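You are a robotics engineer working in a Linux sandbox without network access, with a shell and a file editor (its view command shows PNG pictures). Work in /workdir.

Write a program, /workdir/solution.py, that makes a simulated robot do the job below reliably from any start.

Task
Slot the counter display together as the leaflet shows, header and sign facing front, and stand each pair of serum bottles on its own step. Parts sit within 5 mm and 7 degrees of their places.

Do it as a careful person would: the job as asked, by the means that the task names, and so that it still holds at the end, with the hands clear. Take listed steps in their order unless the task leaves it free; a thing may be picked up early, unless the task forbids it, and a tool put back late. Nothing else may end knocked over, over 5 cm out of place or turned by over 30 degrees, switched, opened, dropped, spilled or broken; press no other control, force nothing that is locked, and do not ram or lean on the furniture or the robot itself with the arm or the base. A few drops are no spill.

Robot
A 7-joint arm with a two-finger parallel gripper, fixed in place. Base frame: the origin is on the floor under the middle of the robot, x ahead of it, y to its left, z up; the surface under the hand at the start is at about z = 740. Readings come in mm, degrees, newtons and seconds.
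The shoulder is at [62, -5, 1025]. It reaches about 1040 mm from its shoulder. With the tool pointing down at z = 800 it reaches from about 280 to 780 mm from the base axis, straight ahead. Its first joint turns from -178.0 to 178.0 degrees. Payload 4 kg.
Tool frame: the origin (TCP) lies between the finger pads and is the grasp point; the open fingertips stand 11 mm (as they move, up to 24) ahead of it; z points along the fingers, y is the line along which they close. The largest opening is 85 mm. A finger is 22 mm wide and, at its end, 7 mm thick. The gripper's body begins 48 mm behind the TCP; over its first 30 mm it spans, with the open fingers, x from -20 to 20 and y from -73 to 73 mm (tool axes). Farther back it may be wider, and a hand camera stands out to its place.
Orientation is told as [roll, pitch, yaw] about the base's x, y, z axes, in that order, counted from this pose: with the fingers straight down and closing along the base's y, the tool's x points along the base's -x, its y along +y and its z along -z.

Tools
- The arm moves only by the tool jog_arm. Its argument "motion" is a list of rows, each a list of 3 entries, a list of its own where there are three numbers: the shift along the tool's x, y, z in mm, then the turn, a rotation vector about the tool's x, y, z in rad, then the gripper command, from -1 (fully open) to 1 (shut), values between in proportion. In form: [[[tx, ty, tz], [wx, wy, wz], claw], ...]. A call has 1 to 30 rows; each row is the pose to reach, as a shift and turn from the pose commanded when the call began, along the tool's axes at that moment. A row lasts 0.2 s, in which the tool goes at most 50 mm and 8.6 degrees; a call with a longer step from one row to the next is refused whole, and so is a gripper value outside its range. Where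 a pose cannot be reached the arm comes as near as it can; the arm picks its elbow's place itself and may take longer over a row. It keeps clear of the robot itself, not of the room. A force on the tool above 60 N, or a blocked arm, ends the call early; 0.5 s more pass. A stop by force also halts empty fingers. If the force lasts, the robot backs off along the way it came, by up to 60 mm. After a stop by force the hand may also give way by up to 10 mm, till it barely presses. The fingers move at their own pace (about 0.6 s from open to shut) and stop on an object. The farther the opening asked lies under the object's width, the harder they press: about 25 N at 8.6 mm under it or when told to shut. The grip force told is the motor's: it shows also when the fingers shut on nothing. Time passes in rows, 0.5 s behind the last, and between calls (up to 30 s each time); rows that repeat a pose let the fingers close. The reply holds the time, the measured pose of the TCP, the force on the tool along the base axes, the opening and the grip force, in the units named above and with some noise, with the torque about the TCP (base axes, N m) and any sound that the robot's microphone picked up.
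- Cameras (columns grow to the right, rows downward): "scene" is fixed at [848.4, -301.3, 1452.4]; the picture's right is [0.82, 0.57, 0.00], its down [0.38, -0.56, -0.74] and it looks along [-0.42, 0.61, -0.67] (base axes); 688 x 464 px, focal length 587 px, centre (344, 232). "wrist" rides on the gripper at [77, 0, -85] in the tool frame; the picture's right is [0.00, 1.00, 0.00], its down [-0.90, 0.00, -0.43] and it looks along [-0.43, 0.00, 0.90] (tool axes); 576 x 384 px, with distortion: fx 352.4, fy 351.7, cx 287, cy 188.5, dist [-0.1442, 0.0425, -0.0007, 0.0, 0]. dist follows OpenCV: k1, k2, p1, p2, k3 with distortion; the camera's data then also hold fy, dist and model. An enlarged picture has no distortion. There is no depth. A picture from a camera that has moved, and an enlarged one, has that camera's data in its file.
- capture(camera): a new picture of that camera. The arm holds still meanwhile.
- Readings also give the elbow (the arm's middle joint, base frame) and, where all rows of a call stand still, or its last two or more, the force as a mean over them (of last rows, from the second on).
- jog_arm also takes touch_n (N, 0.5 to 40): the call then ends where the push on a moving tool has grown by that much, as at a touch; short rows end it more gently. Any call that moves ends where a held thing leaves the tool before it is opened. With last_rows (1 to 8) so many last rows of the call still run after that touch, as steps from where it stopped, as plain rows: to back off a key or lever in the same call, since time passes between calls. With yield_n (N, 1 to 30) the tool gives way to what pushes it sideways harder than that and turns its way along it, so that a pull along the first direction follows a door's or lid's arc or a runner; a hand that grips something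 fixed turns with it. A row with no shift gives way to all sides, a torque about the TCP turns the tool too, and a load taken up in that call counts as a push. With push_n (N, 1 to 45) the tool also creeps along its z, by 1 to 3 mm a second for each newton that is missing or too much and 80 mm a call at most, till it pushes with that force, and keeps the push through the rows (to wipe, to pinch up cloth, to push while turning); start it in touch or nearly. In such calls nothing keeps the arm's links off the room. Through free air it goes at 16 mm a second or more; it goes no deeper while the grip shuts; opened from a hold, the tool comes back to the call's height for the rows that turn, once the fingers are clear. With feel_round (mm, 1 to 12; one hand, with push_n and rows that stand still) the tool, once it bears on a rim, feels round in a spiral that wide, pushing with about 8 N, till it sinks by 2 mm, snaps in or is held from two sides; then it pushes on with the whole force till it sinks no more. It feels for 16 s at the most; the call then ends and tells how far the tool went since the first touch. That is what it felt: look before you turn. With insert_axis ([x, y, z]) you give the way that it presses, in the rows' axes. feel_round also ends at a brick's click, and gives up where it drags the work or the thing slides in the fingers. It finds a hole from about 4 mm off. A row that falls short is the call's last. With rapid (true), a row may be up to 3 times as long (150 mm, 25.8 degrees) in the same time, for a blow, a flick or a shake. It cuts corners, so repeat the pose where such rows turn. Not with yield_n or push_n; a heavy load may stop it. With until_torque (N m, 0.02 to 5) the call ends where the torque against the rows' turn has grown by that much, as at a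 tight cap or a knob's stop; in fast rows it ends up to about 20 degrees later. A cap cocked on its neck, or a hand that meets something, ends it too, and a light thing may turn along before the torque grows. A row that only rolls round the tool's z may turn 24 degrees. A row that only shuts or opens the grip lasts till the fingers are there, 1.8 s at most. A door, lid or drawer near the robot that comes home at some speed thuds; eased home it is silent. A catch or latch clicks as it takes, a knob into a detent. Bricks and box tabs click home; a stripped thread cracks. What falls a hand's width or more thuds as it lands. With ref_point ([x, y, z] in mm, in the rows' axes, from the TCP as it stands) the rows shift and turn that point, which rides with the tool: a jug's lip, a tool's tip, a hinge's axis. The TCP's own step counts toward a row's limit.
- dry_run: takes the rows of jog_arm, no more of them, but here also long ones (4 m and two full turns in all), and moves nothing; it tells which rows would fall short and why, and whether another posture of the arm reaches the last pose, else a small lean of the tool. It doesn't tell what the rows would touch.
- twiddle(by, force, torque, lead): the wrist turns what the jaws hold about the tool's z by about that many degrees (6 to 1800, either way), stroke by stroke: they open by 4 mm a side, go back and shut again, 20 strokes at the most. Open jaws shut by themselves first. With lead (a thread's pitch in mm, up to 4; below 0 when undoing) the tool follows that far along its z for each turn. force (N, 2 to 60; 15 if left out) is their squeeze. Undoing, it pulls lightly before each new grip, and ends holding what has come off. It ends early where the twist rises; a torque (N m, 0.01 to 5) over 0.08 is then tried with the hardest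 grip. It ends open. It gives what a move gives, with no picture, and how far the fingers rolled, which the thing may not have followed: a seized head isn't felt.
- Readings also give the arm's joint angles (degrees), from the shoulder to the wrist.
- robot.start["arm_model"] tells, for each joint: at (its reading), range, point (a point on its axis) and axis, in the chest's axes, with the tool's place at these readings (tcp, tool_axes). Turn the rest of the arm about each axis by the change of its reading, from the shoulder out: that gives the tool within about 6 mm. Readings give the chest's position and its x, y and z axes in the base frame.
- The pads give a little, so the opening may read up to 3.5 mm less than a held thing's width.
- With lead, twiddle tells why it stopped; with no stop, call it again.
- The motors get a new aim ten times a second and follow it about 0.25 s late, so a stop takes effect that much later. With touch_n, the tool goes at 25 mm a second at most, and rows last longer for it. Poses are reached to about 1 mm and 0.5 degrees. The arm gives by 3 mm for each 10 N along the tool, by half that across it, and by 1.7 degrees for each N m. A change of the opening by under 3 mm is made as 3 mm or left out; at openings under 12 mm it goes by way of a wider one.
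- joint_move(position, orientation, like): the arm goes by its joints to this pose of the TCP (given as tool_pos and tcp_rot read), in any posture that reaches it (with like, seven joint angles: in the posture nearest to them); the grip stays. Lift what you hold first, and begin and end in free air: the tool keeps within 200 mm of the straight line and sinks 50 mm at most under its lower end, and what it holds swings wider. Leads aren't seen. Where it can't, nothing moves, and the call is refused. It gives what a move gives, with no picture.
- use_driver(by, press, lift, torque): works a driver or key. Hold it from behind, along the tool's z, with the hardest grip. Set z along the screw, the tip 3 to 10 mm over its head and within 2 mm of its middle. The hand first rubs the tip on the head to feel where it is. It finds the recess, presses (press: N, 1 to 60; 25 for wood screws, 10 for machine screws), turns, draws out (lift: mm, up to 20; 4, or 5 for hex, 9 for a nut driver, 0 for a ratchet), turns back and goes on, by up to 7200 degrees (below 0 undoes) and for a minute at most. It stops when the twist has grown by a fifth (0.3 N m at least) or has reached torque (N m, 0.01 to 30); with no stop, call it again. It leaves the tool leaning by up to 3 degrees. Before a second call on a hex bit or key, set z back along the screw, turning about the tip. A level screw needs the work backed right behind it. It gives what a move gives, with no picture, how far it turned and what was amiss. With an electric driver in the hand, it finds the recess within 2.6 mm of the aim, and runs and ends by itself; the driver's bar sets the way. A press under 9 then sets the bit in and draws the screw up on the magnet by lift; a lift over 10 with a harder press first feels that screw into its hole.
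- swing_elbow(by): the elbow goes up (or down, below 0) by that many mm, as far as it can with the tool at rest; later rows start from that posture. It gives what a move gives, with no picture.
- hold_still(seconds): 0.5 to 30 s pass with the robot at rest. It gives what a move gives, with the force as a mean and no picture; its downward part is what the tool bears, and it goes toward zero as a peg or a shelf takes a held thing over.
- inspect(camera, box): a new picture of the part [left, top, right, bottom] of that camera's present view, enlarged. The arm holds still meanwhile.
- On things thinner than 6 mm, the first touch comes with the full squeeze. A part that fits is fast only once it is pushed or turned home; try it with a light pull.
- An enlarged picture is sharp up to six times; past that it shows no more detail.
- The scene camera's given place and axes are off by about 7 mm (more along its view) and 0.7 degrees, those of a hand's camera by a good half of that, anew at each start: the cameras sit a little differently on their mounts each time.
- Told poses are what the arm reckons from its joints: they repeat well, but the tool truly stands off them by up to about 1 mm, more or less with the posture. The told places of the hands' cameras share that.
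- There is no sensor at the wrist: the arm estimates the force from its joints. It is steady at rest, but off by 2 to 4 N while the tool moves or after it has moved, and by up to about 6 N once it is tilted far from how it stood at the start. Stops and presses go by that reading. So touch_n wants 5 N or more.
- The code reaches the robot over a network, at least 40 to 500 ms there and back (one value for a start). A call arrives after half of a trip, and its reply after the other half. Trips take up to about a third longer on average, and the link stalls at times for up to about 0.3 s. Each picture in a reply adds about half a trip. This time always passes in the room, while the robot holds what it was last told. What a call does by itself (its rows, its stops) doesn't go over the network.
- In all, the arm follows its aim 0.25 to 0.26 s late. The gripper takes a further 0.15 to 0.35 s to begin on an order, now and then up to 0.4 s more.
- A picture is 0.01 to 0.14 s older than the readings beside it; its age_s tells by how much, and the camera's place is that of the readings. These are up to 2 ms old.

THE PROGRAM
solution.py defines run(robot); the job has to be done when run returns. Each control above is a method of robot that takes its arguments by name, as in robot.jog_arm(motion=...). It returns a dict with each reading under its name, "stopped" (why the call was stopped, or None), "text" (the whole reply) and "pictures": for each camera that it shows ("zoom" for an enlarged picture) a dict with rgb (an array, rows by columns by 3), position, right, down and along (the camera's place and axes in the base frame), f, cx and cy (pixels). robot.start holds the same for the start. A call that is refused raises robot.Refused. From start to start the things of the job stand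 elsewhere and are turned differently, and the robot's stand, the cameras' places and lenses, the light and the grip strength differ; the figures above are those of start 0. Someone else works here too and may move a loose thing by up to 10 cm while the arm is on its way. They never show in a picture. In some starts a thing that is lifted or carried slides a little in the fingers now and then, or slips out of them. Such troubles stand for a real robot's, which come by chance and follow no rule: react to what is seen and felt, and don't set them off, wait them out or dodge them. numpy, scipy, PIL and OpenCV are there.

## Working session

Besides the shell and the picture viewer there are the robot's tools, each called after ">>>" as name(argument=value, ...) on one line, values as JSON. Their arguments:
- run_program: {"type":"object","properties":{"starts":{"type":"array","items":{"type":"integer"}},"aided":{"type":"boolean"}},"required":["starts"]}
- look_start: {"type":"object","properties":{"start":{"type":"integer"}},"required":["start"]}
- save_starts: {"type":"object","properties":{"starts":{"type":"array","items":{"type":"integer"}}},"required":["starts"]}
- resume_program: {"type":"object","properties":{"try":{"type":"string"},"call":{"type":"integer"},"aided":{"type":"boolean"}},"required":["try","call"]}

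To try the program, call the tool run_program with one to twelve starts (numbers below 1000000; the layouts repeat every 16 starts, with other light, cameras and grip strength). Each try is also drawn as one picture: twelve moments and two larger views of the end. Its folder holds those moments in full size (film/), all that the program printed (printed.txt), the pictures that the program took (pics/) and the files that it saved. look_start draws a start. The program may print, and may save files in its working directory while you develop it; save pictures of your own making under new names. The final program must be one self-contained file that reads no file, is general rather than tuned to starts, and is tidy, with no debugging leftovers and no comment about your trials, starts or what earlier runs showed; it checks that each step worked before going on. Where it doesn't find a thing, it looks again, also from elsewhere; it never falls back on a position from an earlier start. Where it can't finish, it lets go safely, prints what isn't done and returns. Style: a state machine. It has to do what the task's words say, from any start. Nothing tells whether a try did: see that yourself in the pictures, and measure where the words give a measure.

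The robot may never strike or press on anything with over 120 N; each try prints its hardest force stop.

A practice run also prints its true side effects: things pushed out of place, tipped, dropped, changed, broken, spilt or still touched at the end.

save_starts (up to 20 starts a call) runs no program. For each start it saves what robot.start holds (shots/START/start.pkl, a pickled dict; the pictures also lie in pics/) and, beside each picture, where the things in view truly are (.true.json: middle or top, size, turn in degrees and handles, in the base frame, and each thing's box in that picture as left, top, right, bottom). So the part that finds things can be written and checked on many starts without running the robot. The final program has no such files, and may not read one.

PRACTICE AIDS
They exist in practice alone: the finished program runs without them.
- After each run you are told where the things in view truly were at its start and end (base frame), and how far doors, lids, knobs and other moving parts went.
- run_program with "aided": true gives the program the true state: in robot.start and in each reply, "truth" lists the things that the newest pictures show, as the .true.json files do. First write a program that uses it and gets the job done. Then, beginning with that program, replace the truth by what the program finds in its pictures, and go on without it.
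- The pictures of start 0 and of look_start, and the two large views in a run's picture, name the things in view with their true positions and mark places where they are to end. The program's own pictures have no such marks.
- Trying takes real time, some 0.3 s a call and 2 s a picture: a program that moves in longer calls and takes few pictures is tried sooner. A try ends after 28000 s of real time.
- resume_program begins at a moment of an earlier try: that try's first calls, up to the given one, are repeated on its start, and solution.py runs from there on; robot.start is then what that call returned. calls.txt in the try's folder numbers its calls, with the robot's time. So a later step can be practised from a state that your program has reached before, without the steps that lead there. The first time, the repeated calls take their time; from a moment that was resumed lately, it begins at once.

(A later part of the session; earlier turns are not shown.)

```bash
cd /workdir && wc -l src/*.py tools/devhook.py && cat src/a_geometry.py
```

```text
  388 src/a_geometry.py
  369 src/b_vision.py
  162 src/c_arm.py
  284 src/d_bench.py
  158 src/e_plan.py
  334 src/f_job.py
   56 tools/devhook.py
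 1751 total
"""Slots a card counter display together and stands six serum bottles on its steps.

Every part is found by fitting its model to the camera pictures. A state machine
takes the parts in the leaflet's order: find, pick, carry, insert, check.
Lengths are in mm, angles in degrees, poses are 4 x 4 matrices in the base frame.
"""
from collections import Counter
from dataclasses import dataclass, replace
from enum import Enum, auto
from functools import cached_property, lru_cache

import cv2
import numpy as np
from scipy.spatial.transform import Rotation

# ------------------------------------------------------------------ poses

X, Y, Z = np.eye(3)
inv = np.linalg.inv
norm = np.linalg.norm


def unit(v):
    return v / np.maximum(norm(v, axis=-1, keepdims=True), 1e-9)


def shift(*p):
    T = np.eye(4)
    T[:3, 3] = np.ravel(p)
    return T


def turn(axis, degrees=1.0):
    T = np.eye(4)
    T[:3, :3] = Rotation.from_rotvec(np.asarray(axis, float) * degrees, degrees=True).as_matrix()
    return T


def place(T):
    return T[:3, 3]


def rotvec(T):
    return Rotation.from_matrix(T[:3, :3]).as_rotvec(degrees=True)


def apply(T, points):
    return np.asarray(points, float) @ T[:3, :3].T + T[:3, 3]


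def turned_about(point, axis, degrees=1.0):
    return shift(point) @ turn(axis, degrees) @ shift(-np.asarray(point))


def twist(x):
    """The pose that shifts by x[:3] and turns by the rotation vector x[3:]."""
    return shift(x[:3]) @ turn(x[3:])


def offset(A, B):
    """The shift and turn that lead from pose A to pose B, along A's axes."""
    D = inv(A) @ B
    return np.r_[place(D), rotvec(D)]


def between(A, B, share):
    return A @ twist(offset(A, B) * share)


def heading(v):
    return np.degrees(np.arctan2(v[1], v[0]))


def angle(a, b):
    return np.degrees(np.arccos(np.clip(unit(a) @ unit(b), -1, 1)))


def wrap(degrees):
    return (degrees + 180) % 360 - 180


# ------------------------------------------------------------------ solids

class Solids:
    """A set of boxes, some with rounded upright edges, for sight lines and clearances."""

    def __init__(self, poses=(), halves=(), radii=()):
        self.poses = np.reshape(poses, (-1, 4, 4)).astype(float)
        self.halves = np.reshape(halves, (-1, 3)).astype(float)
        self.radii = np.ravel(radii).astype(float)

    @staticmethod
    def box(xs, ys, zs, radius=0.0):
        ends = np.array([xs, ys, zs], float)
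        return Solids(shift(ends.mean(1)), np.ptp(ends, axis=1) / 2, radius)

    @staticmethod
    def join(sets):
        sets = [Solids(), *sets]
        return Solids(np.concatenate([s.poses for s in sets]),
                      np.concatenate([s.halves for s in sets]),
                      np.concatenate([s.radii for s in sets]))

    def at(self, T):
        return Solids(T @ self.poses, self.halves, self.radii)

    def local(self, points):
        return (points[None] - self.poses[:, None, :3, 3]) @ self.poses[:, :3, :3]

    def near(self, centre, radius):
        keep = self.distances(np.array([centre]))[:, 0] < radius
        return Solids(self.poses[keep], self.halves[keep], self.radii[keep])

    def distances(self, points):
        """Signed distance of each point (columns) from each solid (rows)."""
        q = np.abs(self.local(points)) - self.halves[:, None]
        radii = self.radii[:, None]
        across = q[..., :2] + radii[..., None]
        across = norm(np.maximum(across, 0), axis=-1) + np.minimum(across.max(-1), 0) - radii
        up = q[..., 2]
        outside = np.hypot(np.maximum(across, 0), np.maximum(up, 0))
        return outside + np.minimum(np.maximum(across, up), 0)

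    def clearance(self, points):
        centre = points.mean(0)
        near = self.near(centre, norm(points - centre, axis=1).max() + 50)
        return near.distances(points).min(initial=50.0)

    def hide(self, eye, points, grow=0.0):
        """Which of the points lie behind a solid, seen from the eye."""
        halves = (self.halves + grow - 0.3 * self.radii[:, None] * [1, 1, 0])[:, None]
        start = self.local(np.array([eye]))
        ray = self.local(points) - start
        ray[np.abs(ray) < 1e-9] = 1e-9
        a, b = (-halves - start) / ray, (halves - start) / ray
        enter, leave = np.minimum(a, b).max(-1), np.maximum(a, b).min(-1)
        return ((enter < leave) & (enter > 0) & (enter < 1)).any(0)

    def surface(self, spacing):
        """Points spread over the faces of the solids."""
        points = []
        for T, half, radius in zip(self.poses, self.halves, self.radii):
            axes = [np.linspace(-h, h, int(np.ceil(2 * h / spacing)) + 1) for h in half]
            grid = np.stack(np.meshgrid(*axes), -1).reshape(-1, 3)
            grid = grid[(np.abs(grid) > half - 1e-6).any(1)]
            if radius:
                grid[:, :2] *= radius / np.maximum(norm(grid[:, :2], axis=1, keepdims=True), radius)
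            points.append(apply(T, grid))
        return np.concatenate(points)


# ------------------------------------------------------------------ shapes of the parts

KRAFT, CUT, TEAL, WHITE, RED, PINK, PURPLE, YELLOW = range(8)


class Shape:
    """A part's model: points along its edges, each with the face that it bounds, and solids."""

    def __init__(self, name, colour, solids, rests, twins=(np.eye(4),)):
        self.name, self.colour = name, colour
        self.solids = Solids.join(solids)
        self.points = self.solids.surface(10)
        self.rests = rests                  # the turns in which it can lie on a level top
        self.twins = twins                  # the turns that leave it looking the same
        self.round = False
        self.lookalikes = []                # changes of pose that leave it looking nearly the same
        self.band = 5.0                     # how far inside its outline its colours are looked for
        self.rows = []

    def edge(self, a, b, left, right, both=True, spacing=4.0):
        """An edge from a to b between two faces, each given as (normal, colour)."""
        a, b = np.asarray(a, float), np.asarray(b, float)
        length = norm(b - a)
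        count = max(1, round(length / spacing))
        along = (b - a) / length
        faces = [(left, right, along), (right, left, -along)]
        for (normal, colour), (other, other_colour), way in faces[:1 + both]:
            for share in (np.arange(count) + 0.5) / count:
                self.rows.append([*(a + (b - a) * share), *way, *normal, *other,
                                  colour, other_colour, length / count])

    def plate(self, outline, u, v, half, front, back, rim):
        """An outline (anticlockwise in u, v) drawn out to both sides of its plane."""
        n = np.cross(u, v)
        corners = np.array(outline, float) @ np.array([u, v])
        ends = np.roll(corners, -1, 0)
        normals = np.cross(unit(ends - corners), n)
        rims = np.broadcast_to(rim, len(corners))
        for i, (a, b) in enumerate(zip(corners, ends)):
            facet = (normals[i], rims[i])
            self.edge(a + n * half, b + n * half, (n, front), facet)
            self.edge(b - n * half, a - n * half, (-n, back), facet)
            self.edge(a + n * half, a - n * half, facet, (normals[i - 1], rims[i - 1]))

    def lathe(self, profile, colours, sectors=24):
        """A body turned about z from a profile of (radius, z), bottom to top."""
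        profile = np.array(profile, float)
        steps = unit(np.diff(profile, axis=0))

        def ray(k):
            return turn(Z, 360 * k / sectors)[:3, 0]

        def point(i, k):
            return ray(k) * profile[i, 0] + Z * profile[i, 1]

        def face(i, k):
            return ray(k + 0.5) * steps[i, 1] - Z * steps[i, 0], colours[i]

        for k in range(sectors):
            for i in range(1, len(steps)):
                self.edge(point(i, k), point(i, k + 1), face(i, k), face(i - 1, k))
                if i < len(steps) - 1:
                    self.edge(point(i + 1, k), point(i, k), face(i, k), face(i, k - 1))

    @cached_property
    def edges(self):
        return Edges(np.array(self.rows))

    @cached_property
    def sparse_edges(self):
        """An even sample of the edges of the printed and painted faces."""
        table = self.edges.table[self.edges.colour != CUT]
        count = min(len(table), 400 if self.round else 120)
        share = table[:, 14].sum() / count
        table = table[np.searchsorted(np.cumsum(table[:, 14]), (np.arange(count) + 0.5) * share)]
        table[:, 14] = share
        return Edges(table)


class Edges:
    """Columns of a shape's table of edge points."""

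    def __init__(self, table):
        self.table = table
        self.point, self.along = table[:, 0:3], table[:, 3:6]
        self.normal, self.other = table[:, 6:9], table[:, 9:12]
        self.colour, self.other_colour = table[:, 12].astype(int), table[:, 13].astype(int)
        self.length = table[:, 14]
        self.inward = np.cross(self.normal, self.along)

    def showing(self, eyes):
        """Which points show as an outline or a change of colour; eyes are in the part's frame."""
        def facing(normal):
            return eyes @ normal.T > (normal * self.point).sum(1)
        return facing(self.normal) & (~facing(self.other) | (self.colour != self.other_colour))


UPRIGHT = np.eye(4)
HALF_TURN = turn(Z, 180)
SIDE_X, SIDE_Y, SIDE_SLOT_FLOOR = 70.0, 9.3, -7.0       # in the plinth's frame
SIGN_Y, SIGN_SLOT_FLOOR = -97.8, -1.0
TREADS = [(-61.7, -21.0), (-8.7, 9.0), (44.3, 39.0)]    # y and z in a side's frame
FORK_Y, FORK_FLOOR, FORK_TOP = 79.0, 49.0, 76.0
RECESS_X, RECESS_FLOOR = 32.0, 9.0                      # in a step's frame


def notches(bottom, depth):
    """The lower outline of a part that straddles both sides, from left to right."""
    notch = [(-6.7, 0), (-3.7, 4.5), (-3.7, depth), (3.7, depth), (3.7, 4.5), (6.7, 0)]
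    return [(x + dx, bottom + dz) for x in (-SIDE_X, SIDE_X) for dx, dz in notch]


def make_plinth():
    shape = Shape("plinth", KRAFT, [Solids.box((-100, 100), (-111, 111), (-13, 13))], [UPRIGHT])
    shape.plate([(-100, -111), (100, -111), (100, 111), (-100, 111)], X, Y, 13,
                KRAFT, KRAFT, [TEAL, KRAFT, KRAFT, KRAFT])
    slots = [((x, SIDE_Y, 13), Y, 93, 6.7, 3.7, 4.0) for x in (-SIDE_X, SIDE_X)]
    for middle, axis, reach, mouth, throat, depth in slots + [((0, SIGN_Y, 13), X, 41, 4.6, 2.6, 3.0)]:
        for along in (axis, -axis):
            out = np.cross(Z, along)
            bevel = (unit(Z * (mouth - throat) - out * depth), KRAFT)
            rim, lip = middle + out * mouth, middle + out * throat - Z * depth
            end = middle + along * reach
            shape.edge(rim - along * reach, rim + along * reach, (Z, KRAFT), bevel, False)
            shape.edge(lip - along * reach, lip + along * reach, bevel, (-out, CUT), False)
            shape.edge(end + out * throat, end - out * throat, (Z, KRAFT), (-along, CUT), False, 2)
    return shape


def make_side():
    outline = [(-92, -76), (92, -76), (92, 72), (89, 76), (86, 76), (83, 72), (83, FORK_FLOOR),
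               (75, FORK_FLOOR), (75, 72), (72.3, 76), (69.5, 76), (67, 72)]
    solids = [Solids.box((-3, 3), (67, 92), (-76, FORK_FLOOR)),
              Solids.box((-3, 3), (67, 75), (FORK_FLOOR, FORK_TOP)),
              Solids.box((-3, 3), (83, 92), (FORK_FLOOR, FORK_TOP))]
    for y, z in reversed(TREADS):
        lip = y - 30.3
        outline += [(lip + 53, z), (lip + 7.5, z), (lip + 7.5, z + 6), (lip + 4.8, z + 10),
                    (lip + 2.6, z + 10), (lip, z + 6)]
        solids += [Solids.box((-3, 3), (lip, lip + 53), (-76, z)),
                   Solids.box((-3, 3), (lip + 0.7, lip + 6.8), (z, z + 9))]
    shape = Shape("side", TEAL, solids, [UPRIGHT, turn(Y, 90), turn(Y, -90)])
    shape.plate(outline, Y, Z, 3, TEAL, TEAL, CUT)
    return shape


def make_step():
    solids = [Solids.box((-92, 92), (-22, 22), (3, 15))]
    solids += [Solids.box(xs, ys, (-15, 3)) for xs in ((-92, -74), (-66, 66), (74, 92))
               for ys in ((-22, -17), (17, 22))]
    shape = Shape("step", WHITE, solids, [UPRIGHT, turn(X, 90), turn(X, 180)], (UPRIGHT, HALF_TURN))
    shape.lookalikes = [shift(way * 2 * RECESS_X, 0, 0) for way in (1, -1)]
    wall = [(-92, -15), *notches(-15, 18), (92, -15)]
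    for T in shape.twins:
        x, y = T[:3, 0], T[:3, 1]
        foot = apply(T, [(u, -22, v) for u, v in wall])
        for a, b in zip(foot, foot[1:]):
            shape.edge(a, b, (-y, WHITE), (np.cross(unit(b - a), -y), CUT), False)
        near, far = apply(T, [(92, -22, 15), (92, 22, 15)])
        shape.edge(near - x * 184, near, (Z, WHITE), (-y, WHITE))
        shape.edge(near, far, (Z, WHITE), (x, CUT), False)
        shape.edge(near - Z * 30, near, (-y, WHITE), (x, CUT), False)
        shape.edge(far, far - Z * 30, (y, WHITE), (x, CUT), False)
        rays = [turn(Z, -a)[:3, 0] for a in np.linspace(0, 360, 33)]
        for a, b in zip(rays, rays[1:]):
            middle = x * RECESS_X + Z * 15
            shape.edge(middle + a * 14, middle + b * 14, (Z, WHITE), (-unit(a + b), CUT), False)
    return shape


def header_top(x):
    return 23.5 + 29 * np.sqrt(1 - (x / 98) ** 2)


def make_header():
    solids = [Solids.box((-x, x), (-3, 3), (low, header_top(x)))
              for x, low in ((98, -32.5), (88, 23), (66, 36), (35, 44))]
    solids += [Solids.box(xs, (-3, 3), (-52.5, -32.5)) for xs in ((-98, -74), (-66, 66), (74, 98))]
    shape = Shape("header", TEAL, solids, [UPRIGHT, turn(X, 90), turn(X, -90)])
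    arc = [(x, header_top(x)) for x in 98 * np.cos(np.linspace(0, np.pi, 25))]
    shape.plate([(-98, -52.5), *notches(-52.5, 20), (98, -52.5), *arc], X, Z, 3, KRAFT, KRAFT, CUT)
    label = np.array([(-92, -3, -26.5), (92, -3, -26.5), (92, -3, 25.5), (-92, -3, 25.5)])
    for a, b in zip(label, np.roll(label, -1, 0)):
        shape.edge(a, b, (-Y, TEAL), (-Y, KRAFT))
    return shape


def make_sign():
    shape = Shape("sign", RED, [Solids.box((-40, 40), (-2, 2), (-21, 21))],
                  [UPRIGHT, turn(X, 90), turn(X, -90)])
    shape.band = 3.0
    shape.plate([(-40, -21), (40, -21), (40, 21), (-40, 21)], X, Z, 2, RED, WHITE, WHITE)
    return shape


def make_bottle(name, colour):
    solids = [Solids.box((-13, 13), (-13, 13), (-34, 14), 13),
              Solids.box((-9, 9), (-9, 9), (14, 34), 9)]
    spins = [turn(Z, spin) for spin in range(0, 360, 15)]
    shape = Shape(name + " bottle", colour, solids, [UPRIGHT, turn(Y, 90)], spins)
    shape.round = True
    profile = [(0, -34), (11, -34), (13, -31.5), (13, -21), (13, -5), (13, 11), (12, 14),
               (9.1, 16), (9.1, 33.3), (8.4, 34), (0, 34)]
    shape.lathe(profile, [colour] * 3 + [WHITE] + [colour] * 6)
    return shape


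PLINTH, SIDE, STEP, HEADER, SIGN = make_plinth(), make_side(), make_step(), make_header(), make_sign()
BOTTLES = [make_bottle("pink", PINK), make_bottle("yellow", YELLOW), make_bottle("purple", PURPLE)]


# ------------------------------------------------------------------ the hand

def tip_reach(opening):
    """How far the fingertips stand ahead of the TCP at an opening."""
    return np.sqrt(57.15 ** 2 - (opening / 2 - 4.9) ** 2) - 32.0


def hand_solids(opening):
    """Fingers, linkage, body, wrist and camera in the tool frame."""
    inner, tip = opening / 2, tip_reach(opening)
    elbow = np.array([0, 62, -66 - opening * 0.2])
    knuckle = np.array([0, inner + 20, tip - 50])
    link = shift((elbow + knuckle) / 2) @ turn(X, heading((knuckle - elbow)[1:]) - 90)
    finger = Solids.join([
        Solids.box((-11, 11), (inner, inner + 7.5), (tip - 24, tip)),
        Solids.box((-11, 11), (inner, inner + 13), (tip - 40, tip - 24)),
        Solids.box((-14, 14), (inner + 2, inner + 25), (tip - 57, tip - 40)),
        Solids(link, (14, 7, norm(knuckle - elbow) / 2 + 5), 0)])
    return Solids.join([
        finger, finger.at(HALF_TURN),
        Solids.box((-20, 20), (-inner - 14, inner + 14), (-78, -48)),
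        Solids.box((-20, 20), (-52, 52), (-110, -78)),
        Solids.box((-39, 39), (-39, 39), (-140, -78), 39),
        Solids.box((-46, 46), (-46, 46), (-310, -140), 46),
        Solids.box((38, 106), (-20, 20), (-125, -75)),
        Solids.box((40, 88), (-48, 48), (-190, -145))])
```

```bash
cd /workdir && cat src/b_vision.py
```

```text
from a_geometry import *


# ------------------------------------------------------------------ pictures

# Per colour: middle and spread of log(R/G) and of log(B/G), and the least log brightness.
PALETTE = np.array([(0.14, 0.08, -0.25, 0.10, 3.8),     # kraft
                    (0.11, 0.11, -0.15, 0.13, 3.3),     # cut edge
                    (-0.62, 0.27, 0.01, 0.14, 3.0),     # teal
                    (0.00, 0.07, -0.01, 0.08, 4.1),     # white
                    (0.95, 0.35, -0.12, 0.30, 3.2),     # red
                    (0.40, 0.15, 0.11, 0.09, 3.5),      # pink
                    (0.21, 0.12, 0.44, 0.20, 3.3),      # purple
                    (0.16, 0.14, -0.88, 0.36, 3.3)],    # yellow
                   np.float32)


def tint(rgb):
    logs = np.log(rgb + np.float32(8))
    return logs[..., 0] - logs[..., 1], logs[..., 2] - logs[..., 1], logs.mean(-1)


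def likeness(tints, colour):
    """How well pixels match a colour of the palette, from 0 to 1."""
    red, blue, light = tints
    red0, red_spread, blue0, blue_spread, darkest = np.moveaxis(PALETTE[colour], -1, 0)
    apart = ((red - red0) / red_spread) ** 2 + ((blue - blue0) / blue_spread) ** 2
    return np.clip((light - darkest) * 4 + 0.5, 0, 1) / (1 + (apart / 1.6) ** 3)


PLINTH_RGB, BRIGHTEST_RGB = (147, 127, 97), (165, 165, 160)


class Camera:
    """What has been learnt about one camera: the error of its mount and its colour cast."""

    def __init__(self, on_hand=False):
        self.on_hand = on_hand
        self.correction = np.eye(4)
        self.gains = np.ones(3, np.float32)

    def balance(self, rgb, standard):
        """Sets the gains so that pixels like these come out in the standard colour."""
        self.gains = (np.array(standard) / np.maximum(np.median(rgb, axis=0), 1)).astype(np.float32)


class View:
    """One picture with its camera, and the hand as it stood when the picture was taken."""

    def __init__(self, picture, camera, hand):
        self.camera, self.hand = camera, hand
        self.told = shift(picture["position"])
        left, _, right = np.linalg.svd(np.array([picture[k] for k in ("right", "down", "along")]).T)
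        self.told[:3, :3] = left @ right
        self.f, self.fy = picture["f"], picture.get("fy", picture["f"])
        self.cx, self.cy = picture["cx"] - 0.5, picture["cy"] - 0.5
        self.dist = [float(k) for k in picture.get("dist", ())]
        self.image = cv2.GaussianBlur(np.asarray(picture["rgb"], np.float32), (0, 0), 0.7)
        self.height, self.width = self.image.shape[:2]
        self.mapped = None, None

    @property
    def pose(self):
        return self.told @ self.camera.correction

    @property
    def eye(self):
        return place(self.pose)

    def pixels(self, ahead):
        """Pixel places of points given in the camera's frame; far outside if not in view."""
        depth = np.maximum(ahead[..., 2], 1)
        x, y = ahead[..., 0] / depth, ahead[..., 1] / depth
        if self.dist:
            k1, k2, p1, p2, k3 = self.dist
            r2 = np.minimum(x * x + y * y, 2)
            scale = 1 + r2 * (k1 + r2 * (k2 + r2 * k3))
            x, y = (x * scale + 2 * p1 * x * y + p2 * (r2 + 2 * x * x),
                    y * scale + 2 * p2 * x * y + p1 * (r2 + 2 * y * y))
        u = np.where(ahead[..., 2] > 5, self.cx + self.f * x, -1e3)
        return np.clip(np.stack([u, self.cy + self.fy * y], -1), -1e4, 1e4)

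    def project(self, points):
        return self.pixels(apply(inv(self.pose), points))

    def trace(self, ahead, along):
        """Pixel places of edge points, the way out of their faces, and pixels per mm."""
        at = self.pixels(ahead)
        way = unit(self.pixels(ahead + along * 0.5) - at)
        return at, np.stack([-way[..., 1], way[..., 0]], -1), self.f / np.maximum(ahead[..., 2], 5)

    def holds(self, at, margin=0):
        return ((at[..., 0] > margin) & (at[..., 0] < self.width - 1 - margin)
                & (at[..., 1] > margin) & (at[..., 1] < self.height - 1 - margin))

    def rgb(self, at):
        grid = np.atleast_3d(at).astype(np.float32) if at.ndim == 3 else at[None].astype(np.float32)
        values = cv2.remap(self.image, grid, None, cv2.INTER_LINEAR, borderMode=cv2.BORDER_REPLICATE)
        return values.reshape(*at.shape[:-1], 3) * self.camera.gains

    def brightest(self):
        pixels = self.image[::4, ::4].reshape(-1, 3)
        return pixels[pixels.sum(1) >= np.percentile(pixels.sum(1), 75)]

    @property
    def maps(self):
        """Each colour's likeness over the picture."""
        if self.mapped[0] is not self.camera.gains:
            tints = tint(self.image * self.camera.gains)
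            maps = [cv2.GaussianBlur(likeness(tints, c), (0, 0), 1.0) for c in range(len(PALETTE))]
            self.mapped = self.camera.gains, np.array(maps)
        return self.mapped[1]

    @cached_property
    def clear(self):
        """Where the picture isn't covered by the hand."""
        covered = np.zeros((self.height, self.width), np.uint8)
        for solid in zip(self.hand.poses, self.hand.halves, self.hand.radii):
            ahead = apply(inv(self.pose), Solids(*solid).surface(12))
            at = self.pixels(ahead[ahead[:, 2] > 25])
            if len(at) > 2:
                cv2.fillConvexPoly(covered, cv2.convexHull(at.astype(np.int32)), 1)
        return covered == 0

    def look_up(self, at, colour):
        """A colour's likeness at pixel places, and whether the picture tells of them."""
        u = np.clip(at[..., 0] + 0.5, 0, self.width - 1).astype(np.intp)
        v = np.clip(at[..., 1] + 0.5, 0, self.height - 1).astype(np.intp)
        return self.maps[colour, v, u], self.holds(at) & self.clear[v, u]


# ------------------------------------------------------------------ fitting models to edges

RESTING = (20, 20, 0.5, 0.1, 0.1, 20)       # how far a pose may be off: shifts, then turns
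ANY_POSE = (20, 20, 20, 20, 20, 20)
NEAR = (3, 2, 1.2, 1.2)                     # how far to look for edges, round by round
FAR = (10, 7, 5, *NEAR)


@dataclass(eq=False)
class Body:
    shape: Shape
    pose: np.ndarray

    @property
    def solids(self):
        return self.shape.solids.at(self.pose)

    @property
    def points(self):
        return apply(self.pose, self.shape.points)


class Play:
    """How far some bodies may be off together, along and about the axes of a frame."""

    def __init__(self, bodies, freedom, frame=None):
        self.bodies, self.freedom = bodies, freedom
        self.frame = shift(place(bodies[0].pose)) if frame is None else frame


@dataclass
class Fit:
    pose: np.ndarray
    seen: float         # mm of outline that the pictures should show
    support: float      # the share of it that they do show

    @property
    def merit(self):
        return self.seen * (self.support - 0.33)


def match_edges(shape, pose, view, others, reach):
    """Looks across the model's outline for the picture's edges.

    Returns the points, the change of their miss with their place, the miss in mm,
    its uncertainty, the quality of each match and the length that it stands for.
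    """
    edges = shape.edges
    edges = Edges(edges.table[edges.showing(apply(inv(pose), view.eye))])
    to_camera = inv(view.pose) @ pose
    ahead = apply(to_camera, edges.point)
    at, out, scale = view.trace(ahead, edges.along @ to_camera[:3, :3].T)
    points = apply(pose, edges.point)
    keep = view.holds(at, 5)
    if keep.any():
        sight = points[keep] + unit(view.eye - points[keep]) * 1.5
        keep[keep] = ~(view.hand.hide(view.eye, sight, 0.8) | others.hide(view.eye, sight, 0.3)
                       | shape.solids.at(pose).hide(view.eye, sight, -0.7))
    if not keep.any():
        return None
    edges = Edges(edges.table[keep])
    ahead, at, out, scale, points = ahead[keep], at[keep], out[keep], scale[keep], points[keep]

    spread = np.clip(reach * scale, 2.0, 50)
    steps = np.arange(-np.ceil(spread.max()) - 4, np.ceil(spread.max()) + 4.1, 0.5)
    line = at[:, None] + steps[:, None] * out[:, None]
    beside = np.stack([out[:, 1], -out[:, 0]], -1)[:, None]
    rgb = (view.rgb(line - beside) + view.rgb(line) + view.rgb(line + beside)) / 3
    change = norm(rgb[:, 8:-4] - rgb[:, 4:-8], axis=-1)
    light = (rgb[:, 8:-4] + rgb[:, 4:-8]).mean(-1) / 2
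    inside = likeness(tint(rgb[:, 1:-11]), edges.colour[:, None])
    quality = inside * np.tanh(change / (light + 25) * 4)
    quality[:, 1:-1] *= (change[:, 1:-1] >= change[:, :-2]) & (change[:, 1:-1] > change[:, 2:])
    steps = steps[6:-6]
    quality *= (np.abs(steps) <= spread[:, None]) & view.holds(line[:, 6:-6], 2)
    best = (quality * np.exp(-0.7 * (steps / spread[:, None]) ** 2))[:, 1:-1].argmax(1) + 1
    rows = np.arange(len(best))
    before, peak, after = (change[rows, best + k] for k in (-1, 0, 1))
    fine = np.clip(0.25 * (after - before) / np.maximum(2 * peak - before - after, 1e-3), -0.25, 0.25)
    miss = (steps[best] + fine) / scale

    slope = np.stack([((view.pixels(ahead + axis * 0.2) - at) * out).sum(1) for axis in np.eye(3)], 1)
    slope = slope / (0.2 * scale[:, None]) @ view.pose[:3, :3].T
    foreshortened = norm(np.cross(edges.along @ pose[:3, :3].T, unit(view.eye - points)), axis=1)
    return points, slope, miss, np.hypot(0.2, 0.5 / scale), quality[rows, best], edges.length * foreshortened


def refine(bodies, views, plays, reaches, others=Solids(), cameras=None):
    """Moves models onto the pictures' edges and returns one Fit for each body.

    reaches tells how far to look in each round. cameras maps each camera that is to be
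    corrected along with the bodies to its freedom.
    """
    cameras = cameras or {}
    mounts = {camera: camera.correction for camera in cameras}
    block = {camera: len(plays) + k for k, camera in enumerate(cameras)}
    spread = np.concatenate([np.zeros(0), *(play.freedom for play in plays), *cameras.values()])
    prior = 1 / np.maximum(spread, 1e-3) ** 2
    x = np.zeros((len(spread) // 6, 6))

    def pose_of(body):
        pose = body.pose
        for play, change in zip(plays, x):
            if body in play.bodies:
                pose = play.frame @ twist(change) @ inv(play.frame) @ pose
        return pose

    def lever(frame, points, slope):
        return np.c_[slope @ frame[:3, :3], np.radians(np.cross(points - place(frame), slope)) @ frame[:3, :3]]

    for reach in reaches:
        poses = [pose_of(body) for body in bodies]
        solids = [body.shape.solids.at(pose) for body, pose in zip(bodies, poses)]
        rows, tally = [], np.zeros((len(bodies), 2))
        for k, (body, pose) in enumerate(zip(bodies, poses)):
            rest = Solids.join([others, *solids[:k], *solids[k + 1:]]).near(place(pose), 260)
            for view in views:
                found = match_edges(body.shape, pose, view, rest, reach)
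                if found is None:
                    continue
                points, slope, miss, error, quality, length = found
                J = np.zeros((len(miss), *x.shape))
                for n, play in enumerate(plays):
                    if body in play.bodies:
                        J[:, n] = lever(play.frame, points, slope)
                if view.camera in cameras:
                    J[:, block[view.camera]] = -lever(view.pose, points, slope)
                rows.append(np.c_[J.reshape(len(miss), -1), miss, error, quality ** 2 * length / 8])
                tally[k] += length.sum(), length @ ((quality > 0.25) & (np.abs(miss) < 0.5 + 2 * error))
        if not rows:
            break
        rows = np.concatenate(rows)
        J, (miss, error, weight) = rows[:, :-3], rows[:, -3:].T
        step = np.zeros(x.size)
        for width in (reach, reach / 2, reach / 3, reach / 4):
            w = weight / error ** 2 / (1 + ((miss - J @ step) / np.maximum(1.3 * error, width)) ** 2) ** 2
            step = np.linalg.solve(J.T @ (J * w[:, None]) + np.diag(prior), J.T @ (w * miss) - prior * x.ravel())
        x += step.reshape(x.shape)
        for camera, n in block.items():
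            camera.correction = mounts[camera] @ twist(x[n])
    return [Fit(pose_of(body), seen, shown / max(seen, 1)) for body, (seen, shown) in zip(bodies, tally)]


def fit_one(shape, pose, views, freedom, others=Solids(), reaches=NEAR, frame=None):
    body = Body(shape, pose)
    return refine([body], views, [Play([body], freedom, frame)], reaches, others)[0]


# ------------------------------------------------------------------ searching for parts

def colour_scores(shape, poses, views, depth, others=None, stride=1):
    """How well each pose puts the model's colours just inside its outline and not outside."""
    edges = Edges(shape.sparse_edges.table[::stride])
    total = np.zeros(len(poses))
    for view in views:
        shown = np.ones(len(edges.point), bool)
        if others is not None:
            shown = ~others.hide(view.eye, apply(poses[0], edges.point), -1)
        within = np.flatnonzero(view.holds(view.project(poses[:, :3, 3]), -60))
        for batch in np.array_split(within, len(within) // 2000 + 1):
            T = (inv(view.pose) @ poses[batch]).astype(np.float32)
            R, origin = T[:, :3, :3], T[:, :3, 3]
            eyes = -np.einsum("nij,ni->nj", R, origin)
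            n, k = np.nonzero(edges.showing(eyes) & shown)
            ahead = np.einsum("nij,nj->ni", R[n], edges.point[k].astype(np.float32)) + origin[n]
            along = np.einsum("nij,nj->ni", R[n], edges.along[k].astype(np.float32))
            at, out, scale = view.trace(ahead, along)
            across = out * np.maximum(scale * depth, 1.5)[:, None]
            inner, known = view.look_up(at - across, edges.colour[k])
            outer, _ = view.look_up(at + across, edges.colour[k])
            weight = known * edges.length[k]
            if not shape.round:
                weight = weight * np.clip(4 * (unit(eyes[n] - edges.point[k]) * edges.normal[k]).sum(1), 0, 1)
            total[batch] += np.bincount(n, (inner * (1.3 - outer) - 0.45) * weight, len(T))
    return total


def climb(shape, pose, views, spread, others=None, rounds=6):
    """Improves a pose's colour score by trying ever smaller random changes."""
    random = np.random.default_rng(0)
    best = pose[None]
    for k in range(rounds):
        change = random.normal(size=(160, 6)) * spread * 0.68 ** k
        change[:len(best)] = 0
        poses = best[np.arange(len(change)) % len(best)]
        poses[:, :3, :3] = Rotation.from_rotvec(change[:, 3:], degrees=True).as_matrix() @ poses[:, :3, :3]
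        poses[:, :3, 3] += change[:, :3]
        scores = colour_scores(shape, poses, views, max(shape.band * 0.8 ** k, 1.5), others)
        best = poses[np.argsort(-scores)[:6]]
    return best[0]


def resting_poses(shape, rest, views, spots):
    """Poses in one way of lying, at those spots of a top where the part's colour stands out."""
    heights = apply(rest, shape.points)[:, 2]
    middles = spots - Z * heights.min()
    probes = middles + Z * (heights.max() if shape in (PLINTH, STEP) else 0)

    def colour_at(points):
        shown, known = np.swapaxes([view.look_up(view.project(points), shape.colour) for view in views], 0, 1)
        return (shown * known).sum(0) / (known.sum(0) + 0.5)

    near = 10 if shape in (SIGN, HEADER) else 0
    strength = np.max([colour_at(probes + step * near) for step in (X, -X, Y, -Y, Z, -Z)[:6 if near else 1]], 0)
    if shape is STEP:
        strength -= np.min([colour_at(probes + turn(Z, a)[:3, 0] * 30) for a in range(0, 360, 45)], 0)
    order = np.argsort(-strength)[:900]
    middles = middles[order[strength[order] > 0.12]]
    span = 1 if shape.round and rest is UPRIGHT else 180 if shape is STEP and rest is UPRIGHT else 360
    turns = np.array([turn(Z, yaw) @ rest for yaw in range(0, span, 10)])
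    poses = np.tile(turns, (len(middles), 1, 1))
    poses[:, :3, 3] = np.repeat(middles, len(turns), 0)
    return poses


def search(shape, views, spots, rests=(UPRIGHT,), others=Solids(), tilts=False, seeds=5):
    """Finds a part that rests at one of the spots; returns Fits, the likeliest first."""
    poses = np.concatenate([resting_poses(shape, rest, views, spots) for rest in rests])
    if len(others.poses) and len(poses):
        poses = poses[others.distances(poses[:, :3, 3]).min(0) > 0.5]
    if not len(poses):
        return []
    poses = poses[np.argsort(-colour_scores(shape, poses, views, shape.band, stride=5))[:3000]]
    scores = colour_scores(shape, poses, views, shape.band)
    fits = []
    while len(fits) < seeds and scores.max() > -np.inf:
        seed = poses[scores.argmax()]
        alike = np.einsum("nij,ij->n", poses[:, :3, :3], seed[:3, :3]) > 2.6
        scores[alike & (norm(poses[:, :3, 3] - place(seed), axis=1) < 25)] = -np.inf
        pose = climb(shape, seed, views, (6, 6, 6, 7, 7, 7) if tilts else (5, 5, 0, 0, 0, 6), others)
        freedom = ANY_POSE if tilts else RESTING
        fit = fit_one(shape, pose, views, freedom, others, (4, *NEAR))
        rivals = [fit_one(shape, fit.pose @ change, views, freedom, others) for change in shape.lookalikes]
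        fit = max([fit, *rivals], key=lambda fit: fit.support * (fit.seen > 50))
        if fit.support > 0.7:
            scores[shape.solids.at(fit.pose).distances(poses[:, :3, 3]).min(0) < 10] = -np.inf
        fits.append(fit)
    return sorted(fits, key=lambda fit: -fit.merit)
```

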